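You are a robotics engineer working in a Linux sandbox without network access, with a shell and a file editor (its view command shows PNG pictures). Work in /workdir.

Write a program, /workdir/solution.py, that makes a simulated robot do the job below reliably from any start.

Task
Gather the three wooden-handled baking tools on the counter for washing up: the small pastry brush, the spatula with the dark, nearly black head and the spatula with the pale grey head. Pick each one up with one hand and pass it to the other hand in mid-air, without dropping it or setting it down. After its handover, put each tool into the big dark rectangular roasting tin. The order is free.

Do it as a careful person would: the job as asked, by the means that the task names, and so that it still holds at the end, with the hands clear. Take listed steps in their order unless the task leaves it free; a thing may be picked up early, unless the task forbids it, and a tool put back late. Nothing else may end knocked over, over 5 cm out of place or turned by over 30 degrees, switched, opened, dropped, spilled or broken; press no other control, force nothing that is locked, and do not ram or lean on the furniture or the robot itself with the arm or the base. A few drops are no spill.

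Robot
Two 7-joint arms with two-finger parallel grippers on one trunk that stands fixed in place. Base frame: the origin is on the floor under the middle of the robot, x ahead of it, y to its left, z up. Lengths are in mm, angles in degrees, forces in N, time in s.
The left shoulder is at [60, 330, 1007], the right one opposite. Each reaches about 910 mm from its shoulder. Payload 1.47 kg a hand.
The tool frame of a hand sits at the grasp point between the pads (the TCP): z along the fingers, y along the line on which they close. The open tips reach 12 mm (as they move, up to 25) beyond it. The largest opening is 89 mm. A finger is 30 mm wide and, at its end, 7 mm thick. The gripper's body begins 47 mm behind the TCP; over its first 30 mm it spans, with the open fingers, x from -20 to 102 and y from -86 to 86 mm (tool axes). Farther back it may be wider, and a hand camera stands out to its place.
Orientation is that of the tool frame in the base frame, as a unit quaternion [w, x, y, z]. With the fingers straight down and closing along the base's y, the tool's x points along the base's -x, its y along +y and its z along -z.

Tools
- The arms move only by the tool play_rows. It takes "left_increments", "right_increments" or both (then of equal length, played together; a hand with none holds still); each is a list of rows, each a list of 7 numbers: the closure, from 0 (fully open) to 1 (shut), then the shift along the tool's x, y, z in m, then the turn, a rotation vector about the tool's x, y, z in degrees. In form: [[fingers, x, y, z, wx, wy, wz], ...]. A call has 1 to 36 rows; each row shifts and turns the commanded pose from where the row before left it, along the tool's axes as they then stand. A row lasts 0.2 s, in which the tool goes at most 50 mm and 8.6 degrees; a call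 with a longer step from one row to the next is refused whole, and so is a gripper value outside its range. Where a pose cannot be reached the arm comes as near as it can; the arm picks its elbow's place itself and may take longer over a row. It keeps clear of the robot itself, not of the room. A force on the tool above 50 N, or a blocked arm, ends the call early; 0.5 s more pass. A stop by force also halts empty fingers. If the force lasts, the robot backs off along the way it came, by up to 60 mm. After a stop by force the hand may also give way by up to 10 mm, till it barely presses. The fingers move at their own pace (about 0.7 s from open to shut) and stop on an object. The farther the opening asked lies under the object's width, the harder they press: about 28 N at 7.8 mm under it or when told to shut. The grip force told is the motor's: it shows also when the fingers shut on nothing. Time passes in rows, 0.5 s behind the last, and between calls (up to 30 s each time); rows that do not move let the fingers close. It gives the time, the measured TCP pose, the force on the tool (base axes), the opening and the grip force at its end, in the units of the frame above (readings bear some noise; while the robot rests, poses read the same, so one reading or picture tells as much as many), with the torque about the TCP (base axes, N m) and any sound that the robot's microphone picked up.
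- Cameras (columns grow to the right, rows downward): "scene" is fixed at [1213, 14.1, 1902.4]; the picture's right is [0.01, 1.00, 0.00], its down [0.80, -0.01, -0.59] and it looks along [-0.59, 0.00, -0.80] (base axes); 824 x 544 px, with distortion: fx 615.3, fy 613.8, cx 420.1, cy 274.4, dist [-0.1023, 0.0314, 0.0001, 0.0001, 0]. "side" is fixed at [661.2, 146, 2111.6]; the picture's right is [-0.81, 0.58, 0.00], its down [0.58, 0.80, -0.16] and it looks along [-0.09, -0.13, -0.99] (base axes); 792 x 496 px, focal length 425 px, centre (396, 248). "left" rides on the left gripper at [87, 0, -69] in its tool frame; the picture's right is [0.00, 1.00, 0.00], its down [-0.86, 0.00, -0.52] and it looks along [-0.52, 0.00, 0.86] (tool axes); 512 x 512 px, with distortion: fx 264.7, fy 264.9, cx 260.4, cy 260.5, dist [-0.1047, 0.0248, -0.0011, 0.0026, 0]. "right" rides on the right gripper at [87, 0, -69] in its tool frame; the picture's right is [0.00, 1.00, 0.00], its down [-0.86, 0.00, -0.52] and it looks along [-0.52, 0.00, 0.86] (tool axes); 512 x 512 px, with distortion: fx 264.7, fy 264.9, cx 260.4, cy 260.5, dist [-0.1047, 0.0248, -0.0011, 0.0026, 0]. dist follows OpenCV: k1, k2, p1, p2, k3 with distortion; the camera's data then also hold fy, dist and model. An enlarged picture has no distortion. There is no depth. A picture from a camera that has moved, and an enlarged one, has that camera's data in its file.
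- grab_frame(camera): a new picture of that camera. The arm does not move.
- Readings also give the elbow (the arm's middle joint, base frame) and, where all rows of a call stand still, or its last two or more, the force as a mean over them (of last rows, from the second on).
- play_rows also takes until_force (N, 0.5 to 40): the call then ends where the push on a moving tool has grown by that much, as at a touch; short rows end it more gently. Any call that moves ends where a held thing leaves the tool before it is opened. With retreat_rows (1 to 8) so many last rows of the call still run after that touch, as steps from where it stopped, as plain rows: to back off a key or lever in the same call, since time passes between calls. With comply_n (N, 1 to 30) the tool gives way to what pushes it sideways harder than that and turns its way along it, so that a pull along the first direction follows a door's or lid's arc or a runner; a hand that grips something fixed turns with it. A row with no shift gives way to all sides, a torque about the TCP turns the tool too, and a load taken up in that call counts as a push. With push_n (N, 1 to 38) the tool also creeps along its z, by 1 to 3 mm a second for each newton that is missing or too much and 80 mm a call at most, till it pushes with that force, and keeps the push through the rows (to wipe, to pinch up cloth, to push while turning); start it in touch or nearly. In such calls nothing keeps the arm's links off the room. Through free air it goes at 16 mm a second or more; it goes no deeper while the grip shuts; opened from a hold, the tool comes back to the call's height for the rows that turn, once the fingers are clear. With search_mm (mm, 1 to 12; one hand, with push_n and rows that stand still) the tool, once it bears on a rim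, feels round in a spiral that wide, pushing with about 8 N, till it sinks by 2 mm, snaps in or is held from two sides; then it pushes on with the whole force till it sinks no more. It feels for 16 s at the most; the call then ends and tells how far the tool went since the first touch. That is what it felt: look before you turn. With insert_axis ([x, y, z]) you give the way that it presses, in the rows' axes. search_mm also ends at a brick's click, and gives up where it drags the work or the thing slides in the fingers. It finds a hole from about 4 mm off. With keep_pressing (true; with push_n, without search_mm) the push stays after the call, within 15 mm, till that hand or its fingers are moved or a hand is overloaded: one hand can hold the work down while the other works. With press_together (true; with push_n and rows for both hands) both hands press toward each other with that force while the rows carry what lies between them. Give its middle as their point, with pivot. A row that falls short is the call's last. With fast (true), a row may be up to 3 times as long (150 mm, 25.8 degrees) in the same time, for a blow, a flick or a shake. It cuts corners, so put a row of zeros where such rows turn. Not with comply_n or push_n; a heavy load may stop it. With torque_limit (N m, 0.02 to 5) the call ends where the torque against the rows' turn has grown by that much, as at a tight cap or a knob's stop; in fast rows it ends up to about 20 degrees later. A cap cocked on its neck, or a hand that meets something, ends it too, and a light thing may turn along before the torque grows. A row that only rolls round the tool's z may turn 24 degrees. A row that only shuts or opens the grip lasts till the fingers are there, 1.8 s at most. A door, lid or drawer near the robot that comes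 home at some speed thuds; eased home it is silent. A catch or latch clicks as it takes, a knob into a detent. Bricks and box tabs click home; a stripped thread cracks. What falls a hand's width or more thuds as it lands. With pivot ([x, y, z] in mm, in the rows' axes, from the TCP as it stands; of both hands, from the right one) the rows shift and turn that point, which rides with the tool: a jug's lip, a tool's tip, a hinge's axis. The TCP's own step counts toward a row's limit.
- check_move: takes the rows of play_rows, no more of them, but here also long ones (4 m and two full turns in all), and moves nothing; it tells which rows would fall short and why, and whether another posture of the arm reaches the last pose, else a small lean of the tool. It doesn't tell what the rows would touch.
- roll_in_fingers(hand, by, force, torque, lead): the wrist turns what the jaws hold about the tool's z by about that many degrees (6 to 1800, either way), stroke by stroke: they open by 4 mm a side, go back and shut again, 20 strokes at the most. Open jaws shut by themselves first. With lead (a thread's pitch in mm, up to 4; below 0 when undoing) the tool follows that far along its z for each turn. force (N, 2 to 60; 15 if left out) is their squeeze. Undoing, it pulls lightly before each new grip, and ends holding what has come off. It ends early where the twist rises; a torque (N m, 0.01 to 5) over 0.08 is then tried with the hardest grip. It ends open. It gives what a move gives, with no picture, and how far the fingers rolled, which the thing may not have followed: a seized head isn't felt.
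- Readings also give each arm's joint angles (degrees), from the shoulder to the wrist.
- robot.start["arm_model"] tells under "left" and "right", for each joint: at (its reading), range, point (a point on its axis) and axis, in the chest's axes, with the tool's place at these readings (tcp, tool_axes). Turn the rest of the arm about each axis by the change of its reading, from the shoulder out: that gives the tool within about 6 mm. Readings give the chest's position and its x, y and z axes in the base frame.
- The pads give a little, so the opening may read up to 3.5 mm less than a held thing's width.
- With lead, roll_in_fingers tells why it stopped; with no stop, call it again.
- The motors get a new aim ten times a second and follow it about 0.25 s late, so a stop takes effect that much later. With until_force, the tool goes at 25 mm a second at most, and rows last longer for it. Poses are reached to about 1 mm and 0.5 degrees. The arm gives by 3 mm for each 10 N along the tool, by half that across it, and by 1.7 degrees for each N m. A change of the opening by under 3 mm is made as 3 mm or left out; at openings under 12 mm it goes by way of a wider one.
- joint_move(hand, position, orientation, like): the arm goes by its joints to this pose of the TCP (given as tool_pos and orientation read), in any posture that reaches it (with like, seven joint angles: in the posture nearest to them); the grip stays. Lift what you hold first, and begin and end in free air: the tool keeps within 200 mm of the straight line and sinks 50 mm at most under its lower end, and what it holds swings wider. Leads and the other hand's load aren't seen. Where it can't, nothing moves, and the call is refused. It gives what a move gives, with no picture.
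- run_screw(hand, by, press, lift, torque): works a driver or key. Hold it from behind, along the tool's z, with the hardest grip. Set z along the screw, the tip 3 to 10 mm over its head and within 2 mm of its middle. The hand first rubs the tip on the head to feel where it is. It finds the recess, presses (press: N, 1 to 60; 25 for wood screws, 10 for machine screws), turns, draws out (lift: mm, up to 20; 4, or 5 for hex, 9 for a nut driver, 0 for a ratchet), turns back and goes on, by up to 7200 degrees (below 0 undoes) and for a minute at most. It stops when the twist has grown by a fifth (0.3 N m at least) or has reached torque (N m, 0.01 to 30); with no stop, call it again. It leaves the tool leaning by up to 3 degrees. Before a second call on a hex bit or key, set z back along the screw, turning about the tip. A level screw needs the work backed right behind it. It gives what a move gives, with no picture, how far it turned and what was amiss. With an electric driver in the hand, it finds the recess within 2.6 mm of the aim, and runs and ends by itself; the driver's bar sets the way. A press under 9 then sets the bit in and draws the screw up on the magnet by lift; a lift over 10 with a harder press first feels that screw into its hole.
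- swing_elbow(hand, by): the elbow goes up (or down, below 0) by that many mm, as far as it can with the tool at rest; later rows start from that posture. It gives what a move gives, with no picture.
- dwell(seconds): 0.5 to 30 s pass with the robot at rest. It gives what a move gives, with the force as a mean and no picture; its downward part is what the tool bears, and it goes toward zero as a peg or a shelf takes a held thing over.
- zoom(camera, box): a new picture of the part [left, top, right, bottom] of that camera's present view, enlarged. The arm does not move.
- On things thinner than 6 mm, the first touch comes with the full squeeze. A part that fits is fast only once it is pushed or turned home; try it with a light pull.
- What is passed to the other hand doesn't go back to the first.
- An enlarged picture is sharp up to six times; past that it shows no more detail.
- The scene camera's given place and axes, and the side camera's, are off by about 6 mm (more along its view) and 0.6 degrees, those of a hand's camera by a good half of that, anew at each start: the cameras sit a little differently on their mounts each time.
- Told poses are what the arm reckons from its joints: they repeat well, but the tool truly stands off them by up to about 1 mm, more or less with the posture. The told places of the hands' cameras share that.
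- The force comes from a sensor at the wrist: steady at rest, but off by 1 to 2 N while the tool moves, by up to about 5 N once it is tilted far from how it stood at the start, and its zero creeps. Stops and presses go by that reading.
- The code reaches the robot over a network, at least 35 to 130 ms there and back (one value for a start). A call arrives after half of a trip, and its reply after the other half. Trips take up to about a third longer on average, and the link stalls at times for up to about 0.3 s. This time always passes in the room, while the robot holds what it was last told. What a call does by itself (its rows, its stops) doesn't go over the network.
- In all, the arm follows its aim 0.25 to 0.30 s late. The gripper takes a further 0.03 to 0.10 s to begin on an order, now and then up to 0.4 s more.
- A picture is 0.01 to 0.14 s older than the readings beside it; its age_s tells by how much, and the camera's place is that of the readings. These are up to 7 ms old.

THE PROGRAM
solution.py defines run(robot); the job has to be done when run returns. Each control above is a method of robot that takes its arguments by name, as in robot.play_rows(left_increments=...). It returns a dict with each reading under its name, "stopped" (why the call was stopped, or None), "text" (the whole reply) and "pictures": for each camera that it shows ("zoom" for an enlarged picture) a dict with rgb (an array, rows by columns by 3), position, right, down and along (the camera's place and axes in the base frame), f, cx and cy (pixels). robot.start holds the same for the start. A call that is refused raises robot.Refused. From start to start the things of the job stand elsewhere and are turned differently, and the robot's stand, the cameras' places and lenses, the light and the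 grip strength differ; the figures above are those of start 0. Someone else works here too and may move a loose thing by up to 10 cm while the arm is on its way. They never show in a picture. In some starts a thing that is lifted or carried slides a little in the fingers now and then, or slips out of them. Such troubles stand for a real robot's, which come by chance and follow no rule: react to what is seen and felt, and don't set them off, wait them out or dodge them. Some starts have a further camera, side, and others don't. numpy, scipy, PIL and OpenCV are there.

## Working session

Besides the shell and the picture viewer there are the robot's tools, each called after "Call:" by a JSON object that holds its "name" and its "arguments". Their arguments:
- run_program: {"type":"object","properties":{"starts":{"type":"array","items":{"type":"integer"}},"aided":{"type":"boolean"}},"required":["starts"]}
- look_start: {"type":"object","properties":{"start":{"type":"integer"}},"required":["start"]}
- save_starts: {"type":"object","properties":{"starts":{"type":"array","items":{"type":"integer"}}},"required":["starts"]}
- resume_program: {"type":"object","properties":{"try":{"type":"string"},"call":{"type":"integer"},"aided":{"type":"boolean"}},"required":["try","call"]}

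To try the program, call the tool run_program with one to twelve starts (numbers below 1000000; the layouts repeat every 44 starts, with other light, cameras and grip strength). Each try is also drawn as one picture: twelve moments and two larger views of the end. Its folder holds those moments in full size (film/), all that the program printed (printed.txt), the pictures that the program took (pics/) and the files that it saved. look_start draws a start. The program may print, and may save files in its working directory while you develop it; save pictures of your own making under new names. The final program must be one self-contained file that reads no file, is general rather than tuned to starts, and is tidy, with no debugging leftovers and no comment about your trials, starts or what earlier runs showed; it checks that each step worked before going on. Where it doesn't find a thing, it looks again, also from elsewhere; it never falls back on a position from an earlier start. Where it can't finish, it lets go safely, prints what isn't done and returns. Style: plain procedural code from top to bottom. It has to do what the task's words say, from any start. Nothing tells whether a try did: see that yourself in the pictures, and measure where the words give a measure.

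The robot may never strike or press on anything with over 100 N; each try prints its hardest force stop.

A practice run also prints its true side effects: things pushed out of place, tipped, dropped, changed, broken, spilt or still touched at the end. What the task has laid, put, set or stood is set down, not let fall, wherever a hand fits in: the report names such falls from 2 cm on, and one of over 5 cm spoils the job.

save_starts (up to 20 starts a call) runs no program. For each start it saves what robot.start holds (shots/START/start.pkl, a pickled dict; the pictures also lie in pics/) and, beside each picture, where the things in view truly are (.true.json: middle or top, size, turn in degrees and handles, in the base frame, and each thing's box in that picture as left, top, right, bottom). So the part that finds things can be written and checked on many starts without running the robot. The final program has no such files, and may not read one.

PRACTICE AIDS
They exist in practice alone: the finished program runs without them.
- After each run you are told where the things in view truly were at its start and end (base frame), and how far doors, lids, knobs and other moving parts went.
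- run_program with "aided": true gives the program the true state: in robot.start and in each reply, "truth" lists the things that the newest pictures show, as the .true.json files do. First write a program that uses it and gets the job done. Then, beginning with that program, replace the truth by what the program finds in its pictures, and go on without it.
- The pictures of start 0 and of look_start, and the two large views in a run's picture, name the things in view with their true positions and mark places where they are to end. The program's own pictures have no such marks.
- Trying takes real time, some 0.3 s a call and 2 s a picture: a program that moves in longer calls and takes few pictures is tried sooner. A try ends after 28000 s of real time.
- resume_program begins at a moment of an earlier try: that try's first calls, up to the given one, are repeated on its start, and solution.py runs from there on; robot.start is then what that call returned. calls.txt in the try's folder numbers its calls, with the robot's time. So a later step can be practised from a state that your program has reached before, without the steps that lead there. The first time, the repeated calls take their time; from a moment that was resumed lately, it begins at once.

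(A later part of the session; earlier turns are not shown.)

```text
start 3: the program ran to its end; ended at 309 s after 219 calls; force stops 0; side effects: spatula on the floor; picture: runs/005_start3/film.png
truly, at the start (base frame, mm): pastry brush middle [752.0, -121.0, 923.0], turned -6.0 degrees; turkey roaster middle [700.0, -302.0, 955.0], turned -180.0 degrees; spatula middle [511.0, 122.0, 922.0], turned -96.0 degrees; spatula middle [881.0, 189.0, 922.0], turned -21.0 degrees
truly, at the end (base frame, mm): pastry brush middle [700.0, -352.0, 927.0], turned 0.0 degrees; turkey roaster middle [700.0, -302.0, 955.0], turned 180.0 degrees; spatula middle [549.0, 117.0, 922.0], turned 18.0 degrees; spatula middle [347.0, 63.0, 7.0], turned -134.0 degrees; paper towel roll middle [735.0, -598.0, 1077.0], turned -180.0 degrees
truly, parts that move: tortilla press lid turns from 0 (shut) to 100 (open) degrees: 100 at the start, 100 to 100 on the way, 100 at the end; salad spinner crank turns from 0 (shut) to 360 (open) degrees: -0 at the start, -0 to -0 on the way, -0 at the end; salad spinner lid turns from 0 (shut) to 100 (open) degrees: -0 at the start, -0 to -0 on the way, -0 at the end; spinner basket turns from 0 (shut) to 360 (open) degrees: -0 at the start, -0 to -0 on the way, -0 at the end; nut cracker lever turns from -60 (shut) to 0 (open) degrees: -60 at the start, -60 to -60 on the way, -60 at the end
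osition: [-0.0, -0.1, 1007.1]
chest axes: [[1.0, 0.0, 0.0], [0.0, 1.0, 0.0], [0.0, 0.0, 1.0]]
   295.3 right opening 88.8 [379.8, -389.9, 1255.6] to None F [-0.1, -0.1, 0.3] w 88.8 0.0 q [-15, -44, 0, 116, 8, 79, -15]  []
   297.5 right travel     [539.6, -301.0, 1265.4] to [540.0, -300.0, 1265.0] F [0.1, -0.1, 0.4] w 88.8 0.0 q [4, -20, 0, 102, -3, 63, 5]  []
   298.4 left  opening 88.8 [540.1, 200.1, 1264.9] to None F [-0.6, -0.1, 1.1] w 88.8 0.2 q [19, -16, 1, 98, -12, 65, 22]  []
   299.3 left  travel     [540.1, 200.1, 1264.9] to [540.0, 200.0, 1265.0] F [-0.2, -0.2, 0.9] w 88.8 0.0 q [19, -16, 1, 98, -12, 65, 22]  []
   301.6 right travel     [380.6, -389.8, 1254.9] to [380.0, -390.0, 1255.0] F [-0.1, -0.3, 0.0] w 88.8 0.1 q [-15, -43, 0, 116, 7, 79, -15]  []
   303.3 right opening 88.8 [379.7, -390.5, 1255.1] to None F [0.0, -0.4, 0.1] w 88.8 0.0 q [-15, -44, 0, 116, 7, 79, -15]  []
plan_pick pale spatula inf ()
SETBACK pale spatula no grip
t: 303.3
left_tool_pos: [540.1, 199.9, 1264.9]
left_orientation: [-0.001, 0.954, 0.0, 0.299]
left_ft_force: [0.1, -0.1, 0.9]
left_mean force: [0.06, -0.13, 0.94]
left_ft_torque: [0.03, 0.09, 0.03]
left_gripper_width: 88.8
left_gripper_force: 0.1
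left_joint angles: [18.9, -15.8, 0.8, 97.8, -12.1, 65.3, 21.6]
left_elbow: [31.9, 338.9, 1302.9]
right_tool_pos: [379.7, -390.5, 1255.1]
right_orientation: [0.002, 0.967, -0.001, 0.256]
right_ft_force: [0.0, -0.4, 0.1]
right_mean force: [-0.06, -0.23, 0.23]
right_ft_torque: [0.05, 0.0, 0.02]
right_gripper_width: 88.8
right_gripper_force: 0.0
right_joint angles: [-15.2, -43.5, -0.5, 115.9, 7.3, 78.8, -15.1]
right_elbow: [-98.0, -286.9, 1256.1]
right joints allow a turn about the tool's z of: [230.0, -220.0]
chest position: [-0.0, -0.1, 1007.1]
chest axes: [[1.0, 0.0, 0.0], [0.0, 1.0, 0.0], [0.0, 0.0, 1.0]]
   304.5 right opening 88.8 [379.7, -390.4, 1255.1] to None F [-0.2, -0.3, 0.2] w 88.8 0.0 q [-15, -44, 0, 116, 7, 79, -15]  []
   305.8 right travel     [540.2, -299.4, 1265.0] to [540.0, -300.0, 1265.0] F [0.1, -0.1, 0.5] w 88.8 0.1 q [4, -20, 0, 101, -3, 64, 6]  []
   306.8 left  opening 88.8 [540.2, 200.0, 1264.9] to None F [-0.4, -0.2, 0.6] w 88.8 0.0 q [19, -16, 1, 98, -12, 65, 22]  []
   307.7 left  travel     [540.1, 200.0, 1264.9] to [540.0, 200.0, 1265.0] F [-0.5, 0.0, 0.4] w 88.8 0.2 q [19, -16, 1, 98, -12, 65, 22]  []
   309.3 right travel     [379.6, -389.9, 1254.9] to [380.0, -390.0, 1255.0] F [0.1, 0.1, 0.3] w 88.8 0.0 q [-15, -44, 0, 116, 8, 78, -15]  []

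start 4: the program ran to its end; ended at 237 s after 153 calls; force stops 0; side effects: none; picture: runs/005_start4/film.png
truly, at the start (base frame, mm): pastry brush middle [800.0, 116.0, 923.0], turned 94.0 degrees; turkey roaster middle [530.0, -148.0, 955.0], turned 135.0 degrees; spatula middle [509.0, 367.0, 922.0], turned 146.0 degrees; spatula middle [734.0, 439.0, 922.0], turned 104.0 degrees
truly, at the end (base frame, mm): pastry brush middle [520.0, -210.0, 927.0], turned 136.0 degrees; turkey roaster middle [530.0, -148.0, 955.0], turned 135.0 degrees; spatula middle [572.0, -121.0, 926.0], turned 134.0 degrees; spatula middle [515.0, -134.0, 926.0], turned 135.0 degrees; paper towel roll middle [685.0, -548.0, 1077.0], turned 180.0 degrees; sugar jar middle [529.0, 680.0, 962.0], turned 180.0 degrees
truly, parts that move: salad spinner crank turns from 0 (shut) to 360 (open) degrees: -0 at the start, -0 to -0 on the way, -0 at the end; salad spinner lid turns from 0 (shut) to 100 (open) degrees: -0 at the start, -0 to -0 on the way, -0 at the end; spinner basket turns from 0 (shut) to 360 (open) degrees: -0 at the start, -0 to -0 on the way, -0 at the end; tortilla press lid turns from 0 (shut) to 100 (open) degrees: 100 at the start, 100 to 100 on the way, 100 at the end; nut cracker lever turns from -60 (shut) to 0 (open) degrees: -60 at the start, -60 to -60 on the way, -60 at the end
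 travel     [589.9, -70.2, 1125.6] to [590.0, -71.0, 1125.0] F [0.3, 0.2, -1.1] w 13.7 24.8 q [26, 29, 0, 51, 0, 100, 26]  []
                     right in hand: centre [-52.0, 1.0, 10.0] yaw -180.0 tilt 173 z [1104.0, 1126.0]
   217.7 right travel     [530.0, -147.4, 1185.4] to [530.0, -148.0, 1185.0] F [0.7, 0.2, -0.7] w 13.7 24.9 q [28, 4, -6, 78, -2, 92, 67]  []
                     right in hand: centre [-52.0, 0.0, 11.0] yaw 134.0 tilt 175 z [1153.0, 1188.0]
plan_place 6.407796442230047 ((np.int64(30), np.int64(0), np.float64(5.0), np.float64(5.0), 17, -146, 12),)
   219.3 right travel     [550.9, -170.8, 1109.2] to [551.0, -171.0, 1109.0] F [0.6, 0.0, -1.2] w 13.2 24.7 q [26, 2, -7, 93, -2, 78, 64]  []
                     right in hand: centre [-53.0, 1.0, 11.0] yaw 135.0 tilt 175 z [1077.0, 1111.0]
   220.5 right slide      [551.7, -170.5, 1049.0] to [551.0, -171.0, 1049.0] F [0.3, 0.0, -0.6] w 13.2 24.3 q [26, 2, -7, 103, -2, 68, 65]  []
                     right in hand: centre [-52.0, 1.0, 10.0] yaw 135.0 tilt 175 z [1017.0, 1051.0]
   224.4 right slide      [551.1, -170.5, 967.7] to [551.0, -171.0, 968.0] F [0.4, 0.0, -0.7] w 13.2 25.0 q [25, 4, -7, 114, -2, 56, 65]  []
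                     right in hand: centre [-52.0, 1.0, 10.0] yaw 135.0 tilt 175 z [935.0, 970.0]
   227.5 right slide      [550.3, -170.0, 946.1] to [551.0, -171.0, 944.0] F [0.6, 0.0, 0.5] w 13.2 24.7 q [25, 5, -6, 116, -2, 52, 65] stopped in row 12 (right hand): the force on the tool changed by as much as was asked; the commanded pose now  []
                     right in hand: centre [-51.0, 1.0, 9.0] yaw 135.0 tilt 176 z [920.0, 947.0]
place height vs plan -7.737512624428632
   228.6 right opening 25 [550.4, -169.7, 946.9] to None F [0.4, 0.8, 0.9] w 24.8 0.0 q [25, 5, -6, 116, -2, 52, 65]  []
   230.2 right slide      [550.0, -171.5, 1047.7] to [551.0, -171.0, 1049.0] F [0.3, 0.2, -0.6] w 25.2 0.1 q [25, 1, -6, 104, -2, 68, 65]  []
   231.3 right slide      [550.8, -170.8, 1109.3] to [551.0, -171.0, 1109.0] F [0.4, 0.2, -0.4] w 25.2 0.1 q [25, 2, -6, 93, -2, 78, 64]  []
   232.5 right opening 88.8 [550.9, -170.5, 1109.5] to None F [0.2, 0.2, -0.4] w 88.8 0.0 q [25, 2, -6, 93, -2, 78, 64]  []
   234.4 right travel     [530.3, -147.7, 1184.3] to [530.0, -148.0, 1185.0] F [0.4, 0.0, -0.3] w 88.8 0.2 q [26, 4, -4, 78, -2, 92, 67]  []
   236.8 right travel     [379.8, -389.9, 1255.0] to [380.0, -390.0, 1255.0] F [1.0, 0.7, 0.3] w 88.8 0.0 q [-15, -44, 0, 116, 8, 79, -15]  []

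start 9: the program ran to its end; ended at 214 s after 134 calls; force stops 0; side effects: none; picture: runs/005_start9/film.png
truly, at the start (base frame, mm): pastry brush middle [783.0, 64.0, 923.0], turned 125.0 degrees; turkey roaster middle [750.0, -260.0, 955.0], turned 180.0 degrees; spatula middle [491.0, 94.0, 922.0], turned 76.0 degrees; spatula middle [800.0, 435.0, 922.0], turned 172.0 degrees
truly, at the end (base frame, mm): pastry brush middle [722.0, -319.0, 927.0], turned -180.0 degrees; turkey roaster middle [750.0, -260.0, 955.0], turned 180.0 degrees; spatula middle [724.0, -201.0, 926.0], turned 179.0 degrees; spatula middle [735.0, -280.0, 929.0], turned 179.0 degrees; sugar jar middle [579.0, 630.0, 962.0], turned 180.0 degrees; paper towel roll middle [735.0, -598.0, 1077.0], turned 180.0 degrees
truly, parts that move: spinner basket turns from 0 (shut) to 360 (open) degrees: -0 at the start, -0 to -0 on the way, -0 at the end; salad spinner crank turns from 0 (shut) to 360 (open) degrees: -0 at the start, -0 to -0 on the way, -0 at the end; salad spinner lid turns from 0 (shut) to 100 (open) degrees: -0 at the start, -0 to -0 on the way, -0 at the end; tortilla press lid turns from 0 (shut) to 100 (open) degrees: 100 at the start, 100 to 100 on the way, 100 at the end; nut cracker lever turns from -60 (shut) to 0 (open) degrees: -60 at the start, -60 to -60 on the way, -60 at the end
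.570022036523362 ((np.int64(15), np.int64(20), np.float64(0.0), np.float64(15.0), 25, -1, 31),)
   191.6 right travel     [579.4, -70.7, 1125.3] to [579.0, -71.0, 1125.0] F [0.1, 0.0, -0.7] w 13.2 27.7 q [27, 26, -1, 56, 0, 98, 26]  []
                     right in hand: centre [-39.0, 1.0, 11.0] yaw -180.0 tilt 177 z [1104.0, 1123.0]
   193.0 right travel     [685.7, -266.5, 1185.1] to [685.0, -267.0, 1185.0] F [0.3, 0.0, -0.5] w 13.2 27.8 q [7, 26, -1, 50, -1, 89, 6]  []
                     right in hand: centre [-39.0, 1.0, 11.0] yaw -180.0 tilt 164 z [1124.0, 1204.0]
plan_place 19.570022036523362 ((np.int64(15), np.int64(20), np.float64(0.0), np.float64(15.0), 25, -1, 31),)
   195.1 right travel     [725.2, -282.8, 1135.8] to [725.0, -283.0, 1133.0] F [0.0, -0.1, -0.7] w 13.2 27.7 q [5, 33, -1, 48, 0, 84, 4]  []
                     right in hand: centre [-39.0, 1.0, 11.0] yaw -180.0 tilt 164 z [1075.0, 1154.0]
   197.3 right slide      [770.1, -279.9, 1070.9] to [770.0, -280.0, 1073.0] F [-0.1, -0.2, -0.3] w 13.2 27.5 q [5, 43, -1, 42, 0, 80, 4]  []
                     right in hand: centre [-39.0, 1.0, 11.0] yaw -180.0 tilt 164 z [1010.0, 1089.0]
   201.1 right slide      [769.9, -281.4, 992.7] to [770.0, -280.0, 992.0] F [0.1, -0.3, -0.7] w 13.2 28.3 q [5, 38, -1, 63, 0, 63, 4]  []
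                     right in hand: centre [-39.0, 2.0, 11.0] yaw -180.0 tilt 164 z [932.0, 1011.0]
   204.5 right slide      [768.7, -279.8, 968.2] to [770.0, -280.0, 968.0] F [-0.6, -0.6, 1.1] w 13.2 27.7 q [5, 39, -1, 67, 0, 60, 4]  []
                     right in hand: centre [-39.0, 1.0, 5.0] yaw -180.0 tilt 172 z [929.0, 977.0]
place height vs plan -10.081752818601444
   205.5 right opening 25 [769.0, -279.7, 968.1] to None F [-0.1, 0.2, 0.1] w 24.8 0.0 q [5, 38, -1, 67, -1, 60, 5]  []
   207.1 right slide      [770.2, -280.4, 1073.7] to [770.0, -280.0, 1073.0] F [-0.2, -0.3, -0.5] w 24.8 0.1 q [5, 44, -1, 40, -1, 81, 4]  []
   209.2 right slide      [725.9, -283.5, 1132.4] to [725.0, -283.0, 1133.0] F [-0.1, -0.2, 0.2] w 24.8 0.1 q [5, 33, -1, 49, -1, 83, 4]  []
   210.8 right opening 88.8 [725.8, -283.4, 1132.5] to None F [0.0, 0.2, -0.3] w 88.8 0.1 q [5, 33, -1, 49, -1, 83, 4]  []
   211.8 right travel     [685.6, -266.0, 1183.8] to [685.0, -267.0, 1185.0] F [-0.3, 0.4, -0.8] w 88.8 0.1 q [7, 26, -1, 50, -2, 89, 6]  []
   214.0 right travel     [380.0, -390.0, 1254.6] to [380.0, -390.0, 1255.0] F [0.3, 0.1, 0.5] w 88.8 0.1 q [-15, -44, 0, 116, 8, 78, -15]  []

start 14: the program ran to its end; ended at 324 s after 209 calls; force stops 1, the hardest at 50 N; side effects: k roaster was pushed out of place; picture: runs/005_start14/film.png
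truly, at the start (base frame, mm): pastry brush middle [771.0, -3.0, 923.0], turned 123.0 degrees; turkey roaster middle [605.0, -300.0, 955.0], turned -175.0 degrees; spatula middle [520.0, 245.0, 922.0], turned -59.0 degrees; spatula middle [722.0, 323.0, 922.0], turned 49.0 degrees
truly, at the end (base frame, mm): pastry brush middle [641.0, -345.0, 927.0], turned -178.0 degrees; turkey roaster middle [684.0, -304.0, 955.0], turned 168.0 degrees; spatula middle [705.0, -257.0, 926.0], turned -12.0 degrees; spatula middle [659.0, -300.0, 926.0], turned 168.0 degrees; sugar jar middle [579.0, 630.0, 962.0], turned 180.0 degrees; paper towel roll middle [735.0, -598.0, 1077.0], turned 180.0 degrees
truly, parts that move: salad spinner crank turns from 0 (shut) to 360 (open) degrees: -0 at the start, -0 to -0 on the way, -0 at the end; salad spinner lid turns from 0 (shut) to 100 (open) degrees: -0 at the start, -0 to -0 on the way, -0 at the end; spinner basket turns from 0 (shut) to 360 (open) degrees: -0 at the start, -0 to -0 on the way, -0 at the end; tortilla press lid turns from 0 (shut) to 100 (open) degrees: 100 at the start, 100 to 100 on the way, 100 at the end; nut cracker lever turns from -60 (shut) to 0 (open) degrees: -60 at the start, -60 to -60 on the way, -60 at the end
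01.9 right travel     [590.2, -71.3, 1125.5] to [590.0, -71.0, 1125.0] F [0.1, -0.8, -0.2] w 13.2 28.3 q [26, 30, 0, 50, 0, 100, 26]  []
                     right in hand: centre [-50.0, 1.0, 11.0] yaw 180.0 tilt 177 z [1105.0, 1123.0]
   303.2 right travel     [604.0, -308.4, 1185.1] to [604.0, -307.0, 1185.0] F [0.0, -0.7, -0.4] w 13.2 27.7 q [2, 23, 0, 49, 0, 107, 14]  []
                     right in hand: centre [-50.0, 1.0, 11.0] yaw 168.0 tilt 177 z [1165.0, 1182.0]
plan_place 11.70671535365625 ((np.int64(30), np.int64(-10), np.float64(0.0), np.float64(0.0), 10, -6, 7),)
   304.7 right travel     [668.3, -310.2, 1099.7] to [668.0, -310.0, 1099.0] F [0.0, -0.5, 0.1] w 13.2 27.6 q [2, 33, 0, 50, 0, 97, 14]  []
                     right in hand: centre [-50.0, 1.0, 12.0] yaw 168.0 tilt 177 z [1080.0, 1097.0]
   306.4 right slide      [707.6, -308.4, 1038.1] to [708.0, -309.0, 1039.0] F [0.3, -0.3, -0.3] w 13.2 27.8 q [2, 42, 0, 45, 0, 93, 14]  []
                     right in hand: centre [-50.0, 1.0, 11.0] yaw 168.0 tilt 177 z [1018.0, 1036.0]
   310.4 right slide      [707.5, -308.9, 957.9] to [708.0, -309.0, 958.0] F [0.0, -1.0, -0.5] w 13.2 27.8 q [2, 38, 0, 65, 0, 77, 14]  []
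                     right in hand: centre [-50.0, 1.0, 11.0] yaw 168.0 tilt 177 z [938.0, 956.0]
   313.1 right slide      [707.7, -308.9, 943.7] to [708.0, -309.0, 934.0] F [-0.5, -0.6, 0.0] w 13.2 28.1 q [2, 38, 0, 67, 0, 75, 14] stopped in row 11 (right hand): the force on the tool changed by as much as was asked; the commanded pose now  []
                     right in hand: centre [-51.0, 1.0, 11.0] yaw 168.0 tilt 177 z [924.0, 942.0]
place height vs plan -0.2999999999999545
   314.1 right opening 25 [707.7, -308.9, 943.7] to None F [-0.2, -0.6, -0.4] w 25.2 0.1 q [2, 38, 0, 67, 0, 75, 14]  []
   315.6 right slide      [707.3, -308.8, 1038.7] to [708.0, -309.0, 1039.0] F [0.5, -0.2, -0.1] w 25.2 0.1 q [2, 42, 0, 45, 0, 93, 14]  []
   317.0 right slide      [667.4, -309.2, 1099.7] to [668.0, -310.0, 1099.0] F [-0.2, -0.5, 0.5] w 24.8 0.0 q [2, 33, 0, 50, 0, 98, 14]  []
   318.4 right opening 88.8 [667.5, -309.2, 1099.2] to None F [0.1, -0.7, 0.2] w 88.8 0.0 q [2, 33, 0, 50, 0, 98, 14]  []
   320.3 right travel     [603.9, -306.7, 1184.2] to [604.0, -307.0, 1185.0] F [0.1, -0.5, 0.2] w 88.8 0.0 q [3, 24, 0, 49, 0, 108, 14]  []
   323.3 right travel     [380.3, -390.2, 1255.4] to [380.0, -390.0, 1255.0] F [-0.1, -0.3, 0.0] w 88.8 0.0 q [-16, -44, 0, 116, 8, 79, -15]  []

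start 21: the program ran to its end; ended at 314 s after 212 calls; force stops 0; side effects: none; picture: runs/005_start21/film.png
truly, at the start (base frame, mm): pastry brush middle [803.0, 169.0, 923.0], turned 109.0 degrees; turkey roaster middle [527.0, -189.0, 955.0], turned 13.0 degrees; spatula middle [500.0, 29.0, 922.0], turned 1.0 degrees; spatula middle [504.0, 463.0, 922.0], turned 14.0 degrees
truly, at the end (base frame, mm): pastry brush middle [569.0, -226.0, 927.0], turned -167.0 degrees; turkey roaster middle [527.0, -189.0, 955.0], turned 13.0 degrees; spatula middle [526.0, -138.0, 926.0], turned 13.0 degrees; spatula middle [507.0, -192.0, 927.0], turned 13.0 degrees; paper towel roll middle [685.0, -548.0, 1077.0], turned 180.0 degrees; sugar jar middle [529.0, 680.0, 962.0], turned 180.0 degrees
truly, parts that move: salad spinner crank turns from 0 (shut) to 360 (open) degrees: -0 at the start, -0 to -0 on the way, -0 at the end; salad spinner lid turns from 0 (shut) to 100 (open) degrees: -0 at the start, -0 to -0 on the way, -0 at the end; spinner basket turns from 0 (shut) to 360 (open) degrees: -0 at the start, -0 to -0 on the way, -0 at the end; nut cracker lever turns from -60 (shut) to 0 (open) degrees: -60 at the start, -60 to -60 on the way, -60 at the end; tortilla press lid turns from 0 (shut) to 100 (open) degrees: 100 at the start, 100 to 100 on the way, 100 at the end
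)
   293.2 right travel     [570.4, -70.0, 1125.2] to [570.0, -70.0, 1125.0] F [0.5, 0.6, -0.4] w 13.3 27.6 q [26, 24, 2, 59, 0, 97, 27]  []
                     right in hand: centre [50.0, -1.0, 10.0] yaw 0.0 tilt 177 z [1106.0, 1123.0]
   294.5 right travel     [526.6, -189.5, 1184.6] to [527.0, -189.0, 1185.0] F [0.2, 0.4, -0.7] w 13.3 27.6 q [14, 13, 0, 63, 5, 108, 2]  []
                     right in hand: centre [49.0, -1.0, 10.0] yaw 13.0 tilt 171 z [1149.0, 1190.0]
plan_place 8.586736957660898 ((np.int64(-15), np.int64(10), np.float64(5.0), np.float64(-5.0), 17, -176, 12),)
   296.4 right travel     [460.3, -204.5, 1107.3] to [461.0, -205.0, 1108.0] F [0.3, 0.1, -0.5] w 13.3 28.1 q [14, -7, 1, 100, 5, 91, 1]  []
                     right in hand: centre [49.0, -0.0, 10.0] yaw 13.0 tilt 171 z [1072.0, 1113.0]
   297.6 right slide      [461.3, -205.2, 1048.8] to [461.0, -205.0, 1048.0] F [0.8, 0.4, -0.1] w 13.3 27.8 q [14, -7, 1, 111, 5, 82, 0]  []
                     right in hand: centre [49.0, -0.0, 11.0] yaw 13.0 tilt 171 z [1014.0, 1055.0]
   301.5 right slide      [461.3, -204.7, 967.0] to [461.0, -205.0, 967.0] F [0.5, 0.0, -0.3] w 13.3 28.0 q [14, -5, 1, 122, 6, 68, -1]  []
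                     right in hand: centre [49.0, -1.0, 10.0] yaw 13.0 tilt 171 z [932.0, 973.0]
   304.9 right slide      [461.1, -205.5, 946.1] to [461.0, -205.0, 943.0] F [0.3, -0.3, 1.0] w 13.3 28.0 q [14, -5, 1, 125, 6, 64, -1] stopped in row 13 (right hand): the force on the tool changed by as much as was asked; the commanded pose now  []
                     right in hand: centre [49.0, -1.0, 8.0] yaw 13.0 tilt 172 z [918.0, 950.0]
place height vs plan -6.902898257854645
   305.9 right opening 25 [461.1, -205.2, 946.7] to None F [0.1, 1.0, 1.7] w 24.8 0.1 q [14, -4, 1, 124, 6, 65, -1]  []
   307.5 right slide      [460.7, -205.1, 1047.2] to [461.0, -205.0, 1048.0] F [0.5, 0.3, -0.5] w 24.8 0.1 q [13, -8, 1, 111, 5, 81, 0]  []
   308.7 right slide      [460.2, -204.8, 1108.5] to [461.0, -205.0, 1108.0] F [-0.1, 0.3, -0.5] w 24.8 0.0 q [13, -7, 1, 101, 5, 91, 1]  []
   310.1 right opening 88.8 [460.2, -204.7, 1108.5] to None F [0.0, 0.2, -0.2] w 88.7 0.1 q [13, -7, 1, 100, 5, 91, 1]  []
   311.6 right travel     [527.1, -189.0, 1185.5] to [527.0, -189.0, 1185.0] F [0.7, 0.0, 0.1] w 88.7 0.1 q [13, 13, 1, 63, 5, 108, 2]  []
   313.6 right travel     [379.5, -390.3, 1255.0] to [380.0, -390.0, 1255.0] F [0.6, 0.1, -0.5] w 88.7 0.0 q [-15, -44, 0, 116, 8, 78, -15]  []

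start 22: the program ran to its end; ended at 221 s after 136 calls; force stops 0; side effects: none; picture: runs/005_start22/film.png
truly, at the start (base frame, mm): pastry brush middle [513.0, 47.0, 923.0], turned -17.0 degrees; turkey roaster middle [578.0, -204.0, 955.0], turned 95.0 degrees; spatula middle [544.0, 239.0, 922.0], turned 169.0 degrees; spatula middle [801.0, 254.0, 922.0], turned 94.0 degrees
truly, at the end (base frame, mm): pastry brush middle [532.0, -179.0, 927.0], turned 95.0 degrees; turkey roaster middle [578.0, -204.0, 955.0], turned 95.0 degrees; spatula middle [620.0, -183.0, 926.0], turned -85.0 degrees; spatula middle [581.0, -231.0, 927.0], turned -85.0 degrees; sugar jar middle [528.0, 580.0, 962.0], turned 180.0 degrees; paper towel roll middle [685.0, -648.0, 1077.0], turned -180.0 degrees
truly, parts that move: nut cracker lever turns from -60 (shut) to 0 (open) degrees: -60 at the start, -60 to -60 on the way, -60 at the end; spinner basket turns from 0 (shut) to 360 (open) degrees: -0 at the start, -0 to -0 on the way, -0 at the end; salad spinner crank turns from 0 (shut) to 360 (open) degrees: -0 at the start, -0 to -0 on the way, -0 at the end; salad spinner lid turns from 0 (shut) to 100 (open) degrees: -0 at the start, -0 to -0 on the way, -0 at the end
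[589.0, -71.3, 1125.3] to [589.0, -71.0, 1125.0] F [-0.9, -0.1, 0.1] w 13.2 28.2 q [27, 29, -1, 51, 1, 100, 26]  []
                     right in hand: centre [-48.0, 1.0, 9.0] yaw -180.0 tilt 174 z [1106.0, 1125.0]
   200.8 right travel     [496.0, -224.1, 1184.6] to [495.0, -224.0, 1185.0] F [-0.8, -0.3, 0.2] w 13.2 27.7 q [10, 23, 3, 47, 2, 129, -80]  []
                     right in hand: centre [-47.0, 0.0, 10.0] yaw -85.0 tilt 166 z [1162.0, 1189.0]
plan_place 10.529094452351856 ((np.int64(-30), np.int64(-10), np.float64(20.0), np.float64(0.0), 7, -15, 13),)
   202.4 right travel     [553.6, -192.3, 1102.7] to [554.0, -192.0, 1104.0] F [-0.7, 0.0, 0.0] w 13.2 28.0 q [12, 32, 4, 48, 2, 119, -79]  []
                     right in hand: centre [-48.0, 0.0, 9.0] yaw -85.0 tilt 166 z [1080.0, 1107.0]
   203.9 right slide      [583.9, -184.0, 1045.6] to [583.0, -184.0, 1044.0] F [-1.1, 0.2, 0.1] w 13.2 27.5 q [12, 36, 4, 52, 1, 111, -79]  []
                     right in hand: centre [-47.0, 1.0, 10.0] yaw -85.0 tilt 166 z [1023.0, 1050.0]
   207.9 right slide      [582.6, -183.4, 963.5] to [583.0, -184.0, 963.0] F [-0.5, 0.2, 0.2] w 13.2 28.0 q [13, 33, 1, 71, 3, 96, -80]  []
                     right in hand: centre [-48.0, 1.0, 10.0] yaw -85.0 tilt 166 z [941.0, 967.0]
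   210.9 right slide      [583.3, -183.8, 946.2] to [583.0, -184.0, 939.0] F [-0.8, -0.6, 0.9] w 13.2 27.9 q [13, 33, 2, 73, 2, 93, -80] stopped in row 12 (right hand): the force on the tool changed by as much as was asked; the commanded pose now  []
                     right in hand: centre [-47.0, 1.0, 9.0] yaw -85.0 tilt 166 z [924.0, 950.0]
place height vs plan -2.961708314498196
   211.9 right opening 25 [583.4, -183.5, 947.6] to None F [-1.1, 0.0, 3.4] w 24.8 0.1 q [13, 33, 2, 73, 2, 93, -80]  []
   213.4 right slide      [582.3, -184.6, 1043.2] to [583.0, -184.0, 1044.0] F [-0.9, -0.5, 0.8] w 24.8 0.1 q [13, 35, 2, 54, 2, 110, -80]  []
   214.6 right slide      [554.9, -191.8, 1103.0] to [554.0, -192.0, 1104.0] F [-0.6, 0.3, 0.0] w 24.8 0.1 q [12, 32, 3, 49, 2, 118, -79]  []
   215.8 right opening 88.8 [554.7, -192.3, 1104.0] to None F [-0.9, 0.1, 0.4] w 88.8 0.1 q [12, 32, 2, 49, 2, 119, -79]  []
   217.6 right travel     [495.4, -223.3, 1183.9] to [495.0, -224.0, 1185.0] F [-0.9, -0.2, 0.7] w 88.8 0.1 q [11, 23, 3, 48, 2, 129, -81]  []
   220.6 right travel     [381.0, -389.5, 1255.4] to [380.0, -390.0, 1255.0] F [-0.2, 0.0, 0.8] w 88.8 0.0 q [-15, -43, 0, 116, 8, 79, -15]  []

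start 2: the program ran to its end; ended at 368 s after 267 calls; force stops 0; side effects: none; picture: runs/005_start2/film.png
truly, at the start (base frame, mm): pastry brush middle [611.0, 192.0, 923.0], turned 5.0 degrees; turkey roaster middle [600.0, -297.0, 955.0], turned 2.0 degrees; spatula middle [422.0, 156.0, 922.0], turned -76.0 degrees; spatula middle [443.0, 367.0, 922.0], turned 7.0 degrees
truly, at the end (base frame, mm): pastry brush middle [628.0, -248.0, 927.0], turned 2.0 degrees; turkey roaster middle [600.0, -297.0, 955.0], turned 2.0 degrees; spatula middle [615.0, -341.0, 926.0], turned 2.0 degrees; spatula middle [540.0, 109.0, 922.0], turned 65.0 degrees; paper towel roll middle [635.0, -548.0, 1077.0], turned 180.0 degrees; paper towel stand middle [635.0, -548.0, 1072.0], turned 180.0 degrees
truly, parts that move: salad spinner crank turns from 0 (shut) to 360 (open) degrees: -0 at the start, -0 to -0 on the way, -0 at the end; salad spinner lid turns from 0 (shut) to 100 (open) degrees: -0 at the start, -0 to -0 on the way, -0 at the end; spinner basket turns from 0 (shut) to 360 (open) degrees: -0 at the start, -0 to -0 on the way, -0 at the end; tortilla press lid turns from 0 (shut) to 100 (open) degrees: 100 at the start, 100 to 100 on the way, 100 at the end
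.0 q [24, 20, 0, 88, 0, 72, 66]  []
                     left in hand: centre [-16.0, 0.0, 18.0] yaw 41.0 tilt 5 z [957.0, 975.0]
   351.9 left  slide      [586.6, 92.0, 1069.4] to [586.0, 91.0, 1070.0] F [0.6, 0.1, -1.0] w 13.7 27.9 q [24, 21, 0, 72, 0, 86, 66]  []
                     left in hand: centre [-16.0, 1.0, 18.0] yaw 41.0 tilt 5 z [1041.0, 1060.0]
   353.6 left  travel     [560.0, 119.7, 1113.8] to [560.0, 120.0, 1115.0] F [0.3, -0.1, -0.4] w 13.7 27.6 q [23, 15, 0, 74, 0, 91, 64]  []
                     left in hand: centre [-15.0, 1.0, 19.0] yaw 41.0 tilt 5 z [1086.0, 1105.0]
SETBACK pale spatula the left arm refused a move: it found no way there; nothing moved
t: 353.6
left_tool_pos: [560.0, 119.7, 1113.8]
left_orientation: [-0.001, 0.936, 0.352, 0.001]
left_ft_force: [0.3, -0.1, -0.4]
left_ft_torque: [0.02, 0.06, 0.01]
left_gripper_width: 13.7
left_gripper_force: 27.6
left_joint angles: [22.8, 14.8, 0.1, 74.1, -0.2, 91.1, 64.1]
left_elbow: [175.9, 281.0, 1276.9]
right_tool_pos: [380.8, -389.8, 1254.8]
right_orientation: [0.001, 0.966, -0.002, 0.259]
right_ft_force: [-0.6, -0.2, 0.2]
right_ft_torque: [0.03, -0.07, 0.0]
right_gripper_width: 88.8
right_gripper_force: 0.1
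right_joint angles: [-15.3, -43.6, -0.4, 116.2, 7.6, 78.4, -15.1]
right_elbow: [-98.1, -286.8, 1255.0]
chest position: [0.1, -0.1, 1007.0]
chest axes: [[1.0, 0.0, 0.0], [0.0, 1.0, 0.0], [0.0, 0.0, 1.0]]
   355.5 left  opening 36 [560.0, 119.6, 1115.0] to None F [0.5, -0.1, 0.0] w 35.9 0.0 q [23, 15, 0, 74, 0, 91, 64]  ['heard:thud']
   357.1 left  slide      [559.7, 119.3, 1205.2] to [560.0, 119.0, 1205.0] F [0.5, 0.3, -0.4] w 35.9 0.0 q [23, 29, 0, 36, 0, 115, 64]  []
   359.4 left  travel     [379.4, 389.8, 1254.6] to [380.0, 390.0, 1255.0] F [0.8, -0.1, 0.3] w 35.9 0.0 q [-15, -44, 0, 116, 8, 78, -15]  []
   361.0 right opening 88.8 [379.9, -390.2, 1254.9] to None F [-0.2, 0.2, 0.5] w 88.8 0.1 q [-15, -44, 0, 116, 8, 78, -15]  []
   362.2 right travel     [540.4, -300.1, 1264.5] to [540.0, -300.0, 1265.0] F [-0.2, -0.4, 0.4] w 88.8 0.0 q [5, -20, 0, 102, -3, 64, 5]  []
   363.5 left  opening 88.8 [380.0, 389.8, 1254.7] to None F [0.5, 0.2, 0.3] w 88.8 0.0 q [-15, -44, 0, 116, 8, 79, -15]  []
   365.8 left  travel     [539.4, 200.7, 1264.7] to [540.0, 200.0, 1265.0] F [1.1, 0.3, 0.5] w 88.8 0.1 q [19, -16, 1, 98, -12, 65, 21]  []
   367.9 right travel     [380.6, -389.7, 1254.9] to [380.0, -390.0, 1255.0] F [-0.3, 0.1, -0.2] w 88.8 0.0 q [-15, -44, 0, 116, 8, 79, -15]  []

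start 25: the program ran to its end; ended at 364 s after 237 calls; force stops 0; side effects: none; picture: runs/005_start25/film.png
truly, at the start (base frame, mm): pastry brush middle [658.0, 33.0, 923.0], turned -108.0 degrees; turkey roaster middle [600.0, -354.0, 955.0], turned 180.0 degrees; spatula middle [423.0, 86.0, 922.0], turned 137.0 degrees; spatula middle [681.0, 342.0, 922.0], turned 41.0 degrees
truly, at the end (base frame, mm): pastry brush middle [629.0, -304.0, 933.0], turned 0.0 degrees; turkey roaster middle [600.0, -354.0, 955.0], turned 180.0 degrees; spatula middle [616.0, -405.0, 926.0], turned -179.0 degrees; spatula middle [584.0, -343.0, 926.0], turned 0.0 degrees; sugar jar middle [479.0, 580.0, 962.0], turned 180.0 degrees; paper towel roll middle [635.0, -648.0, 1077.0], turned 180.0 degrees
truly, parts that move: salad spinner crank turns from 0 (shut) to 360 (open) degrees: -0 at the start, -0 to -0 on the way, -0 at the end; salad spinner lid turns from 0 (shut) to 100 (open) degrees: -0 at the start, -0 to -0 on the way, -0 at the end; spinner basket turns from 0 (shut) to 360 (open) degrees: -0 at the start, -0 to -0 on the way, -0 at the end; tortilla press lid turns from 0 (shut) to 100 (open) degrees: 100 at the start, 100 to 100 on the way, 100 at the end; nut cracker lever turns from -60 (shut) to 0 (open) degrees: -60 at the start, -60 to -60 on the way, -60 at the end
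97 ((np.int64(15), np.int64(-10), np.float64(15.0), np.float64(-5.0), 21, -124, 14),)
   340.3 right travel     [569.9, -70.3, 1125.7] to [570.0, -70.0, 1125.0] F [0.8, -0.5, -0.6] w 13.3 19.9 q [27, 24, 0, 59, 0, 97, 27]  []
                     right in hand: centre [50.0, -0.0, 11.0] yaw 0.0 tilt 174 z [1106.0, 1125.0]
   342.7 right travel     [580.1, -352.5, 1184.9] to [580.0, -353.0, 1185.0] F [1.0, -0.6, -0.4] w 13.3 20.1 q [-10, 25, 0, 47, 16, 115, -5]  []
                     right in hand: centre [50.0, -1.0, 10.0] yaw 1.0 tilt 169 z [1150.0, 1192.0]
plan_place 10.69635327663697 ((np.int64(15), np.int64(-10), np.float64(15.0), np.float64(-5.0), 21, -124, 14),)
   345.6 right travel     [536.1, -349.7, 1112.2] to [536.0, -350.0, 1112.0] F [0.8, -0.4, -0.3] w 13.3 19.7 q [-9, 6, -1, 86, 14, 96, -10]  []
                     right in hand: centre [50.0, -1.0, 11.0] yaw 1.0 tilt 169 z [1077.0, 1119.0]
   346.9 right slide      [536.4, -349.5, 1052.4] to [536.0, -350.0, 1052.0] F [0.6, -1.0, -0.2] w 13.3 19.9 q [-8, 5, -1, 96, 14, 86, -12]  []
                     right in hand: centre [50.0, -1.0, 11.0] yaw 1.0 tilt 169 z [1016.0, 1060.0]
   350.9 right slide      [536.0, -350.0, 971.0] to [536.0, -350.0, 971.0] F [0.7, -0.4, -0.2] w 13.3 19.9 q [-8, 7, -1, 108, 14, 74, -15]  []
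                     right in hand: centre [49.0, -0.0, 10.0] yaw 1.0 tilt 169 z [935.0, 979.0]
   354.0 right slide      [536.9, -350.0, 948.6] to [536.0, -350.0, 947.0] F [1.0, -0.3, 1.5] w 13.3 20.1 q [-8, 8, -1, 110, 15, 70, -16]  []
                     right in hand: centre [49.0, -0.0, 10.0] yaw 1.0 tilt 169 z [915.0, 955.0]
place height vs plan -8.594135000764595
   355.1 right opening 25 [537.2, -349.9, 948.4] to None F [0.9, 0.3, 2.0] w 25.2 0.0 q [-8, 8, -1, 110, 14, 70, -15]  []
   356.8 right slide      [535.3, -349.8, 1051.8] to [536.0, -350.0, 1052.0] F [1.0, -0.5, 0.0] w 25.2 0.1 q [-8, 5, -1, 97, 14, 86, -12]  []
   358.1 right slide      [536.0, -350.0, 1111.5] to [536.0, -350.0, 1112.0] F [0.8, -0.4, 0.0] w 25.2 0.0 q [-8, 6, -1, 85, 14, 96, -10]  []
   359.4 right opening 88.8 [536.3, -350.0, 1111.9] to None F [0.7, -0.6, 0.4] w 88.8 0.1 q [-8, 6, -1, 85, 14, 96, -10]  []
   361.0 right travel     [580.8, -353.4, 1185.5] to [580.0, -353.0, 1185.0] F [0.5, -0.6, 0.1] w 88.8 0.1 q [-10, 26, -1, 46, 15, 116, -5]  []
   363.4 right travel     [380.1, -390.2, 1254.3] to [380.0, -390.0, 1255.0] F [0.8, -0.6, 0.4] w 88.8 0.0 q [-15, -44, -1, 116, 7, 78, -15]  []

start 28: the program ran to its end; ended at 246 s after 161 calls; force stops 0; side effects: none; picture: runs/005_start28/film.png
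truly, at the start (base frame, mm): pastry brush middle [509.0, -37.0, 923.0], turned -162.0 degrees; turkey roaster middle [567.0, -328.0, 955.0], turned -177.0 degrees; spatula middle [729.0, 22.0, 922.0], turned -94.0 degrees; spatula middle [493.0, 165.0, 922.0], turned -103.0 degrees
truly, at the end (base frame, mm): pastry brush middle [600.0, -372.0, 927.0], turned -177.0 degrees; turkey roaster middle [567.0, -328.0, 955.0], turned -177.0 degrees; spatula middle [578.0, -281.0, 926.0], turned 3.0 degrees; spatula middle [551.0, -325.0, 927.0], turned 3.0 degrees; sugar jar middle [529.0, 580.0, 962.0], turned 180.0 degrees; paper towel roll middle [685.0, -648.0, 1077.0], turned 180.0 degrees
truly, parts that move: tortilla press lid turns from 0 (shut) to 100 (open) degrees: 100 at the start, 100 to 100 on the way, 100 at the end; salad spinner crank turns from 0 (shut) to 360 (open) degrees: -0 at the start, -0 to -0 on the way, -0 at the end; salad spinner lid turns from 0 (shut) to 100 (open) degrees: -0 at the start, -0 to -0 on the way, -0 at the end; spinner basket turns from 0 (shut) to 360 (open) degrees: -0 at the start, -0 to -0 on the way, -0 at the end
), np.float64(0.0), 20, -182, 7),)
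   226.3 right travel     [570.1, -71.7, 1124.7] to [570.0, -72.0, 1125.0] F [-0.1, 0.0, -0.6] w 13.3 27.9 q [26, 24, 1, 60, -1, 97, 27]  []
                     right in hand: centre [48.0, 0.0, 11.0] yaw 0.0 tilt 6 z [1105.0, 1124.0]
   227.7 right travel     [566.4, -328.9, 1185.8] to [567.0, -328.0, 1185.0] F [0.1, -0.4, -0.2] w 13.3 28.0 q [0, 12, 1, 65, 0, 102, -2]  []
                     right in hand: centre [49.0, 0.0, 11.0] yaw 3.0 tilt 6 z [1166.0, 1185.0]
plan_place 16.53932194771587 ((np.int64(15), np.int64(-10), np.float64(0.0), np.float64(0.0), 20, -182, 7),)
   229.7 right travel     [502.2, -325.0, 1099.0] to [503.0, -326.0, 1099.0] F [-0.1, 0.1, -0.8] w 13.3 27.8 q [0, -7, 1, 103, 0, 84, -2]  []
                     right in hand: centre [48.0, 0.0, 10.0] yaw 3.0 tilt 5 z [1079.0, 1098.0]
   231.1 right slide      [502.8, -326.0, 1038.5] to [503.0, -326.0, 1039.0] F [0.1, -0.2, -0.6] w 13.3 28.0 q [0, -7, 1, 113, 0, 74, -3]  []
                     right in hand: centre [48.0, 1.0, 11.0] yaw 3.0 tilt 5 z [1018.0, 1038.0]
   234.9 right slide      [502.6, -326.2, 958.0] to [503.0, -326.0, 958.0] F [0.0, 0.1, -0.5] w 13.3 28.5 q [0, -4, 1, 123, 0, 61, -3]  []
                     right in hand: centre [48.0, 1.0, 10.0] yaw 3.0 tilt 5 z [938.0, 957.0]
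   237.7 right slide      [502.9, -326.2, 944.0] to [503.0, -326.0, 934.0] F [-0.2, -0.2, 0.4] w 13.3 27.7 q [0, -4, 1, 125, 0, 59, -3] stopped in row 11 (right hand): the force on the tool changed by as much as was asked; the commanded pose now  []
                     right in hand: centre [48.0, 1.0, 10.0] yaw 3.0 tilt 5 z [924.0, 943.0]
place height vs plan 0.0
   238.7 right opening 25 [502.8, -326.3, 944.0] to None F [0.0, -0.1, 0.1] w 24.8 0.1 q [0, -4, 1, 125, 0, 59, -3]  []
   240.1 right slide      [502.2, -325.2, 1038.2] to [503.0, -326.0, 1039.0] F [0.0, 0.0, -0.2] w 24.8 0.0 q [0, -7, 1, 113, 0, 74, -3]  []
   241.3 right slide      [502.2, -325.1, 1099.7] to [503.0, -326.0, 1099.0] F [-0.1, 0.1, -0.2] w 24.8 0.1 q [0, -7, 1, 103, 0, 84, -3]  []
   242.5 right opening 88.8 [502.2, -325.1, 1099.8] to None F [-0.1, 0.0, -0.1] w 88.7 0.1 q [0, -7, 1, 103, 0, 84, -3]  []
   244.1 right travel     [567.1, -328.4, 1185.5] to [567.0, -328.0, 1185.0] F [0.1, -0.3, -0.3] w 88.7 0.1 q [0, 12, 0, 65, 0, 102, -3]  []
   246.2 right travel     [379.6, -390.4, 1254.9] to [380.0, -390.0, 1255.0] F [0.5, 0.4, 0.3] w 88.7 0.0 q [-15, -44, 0, 116, 8, 78, -15]  []
```

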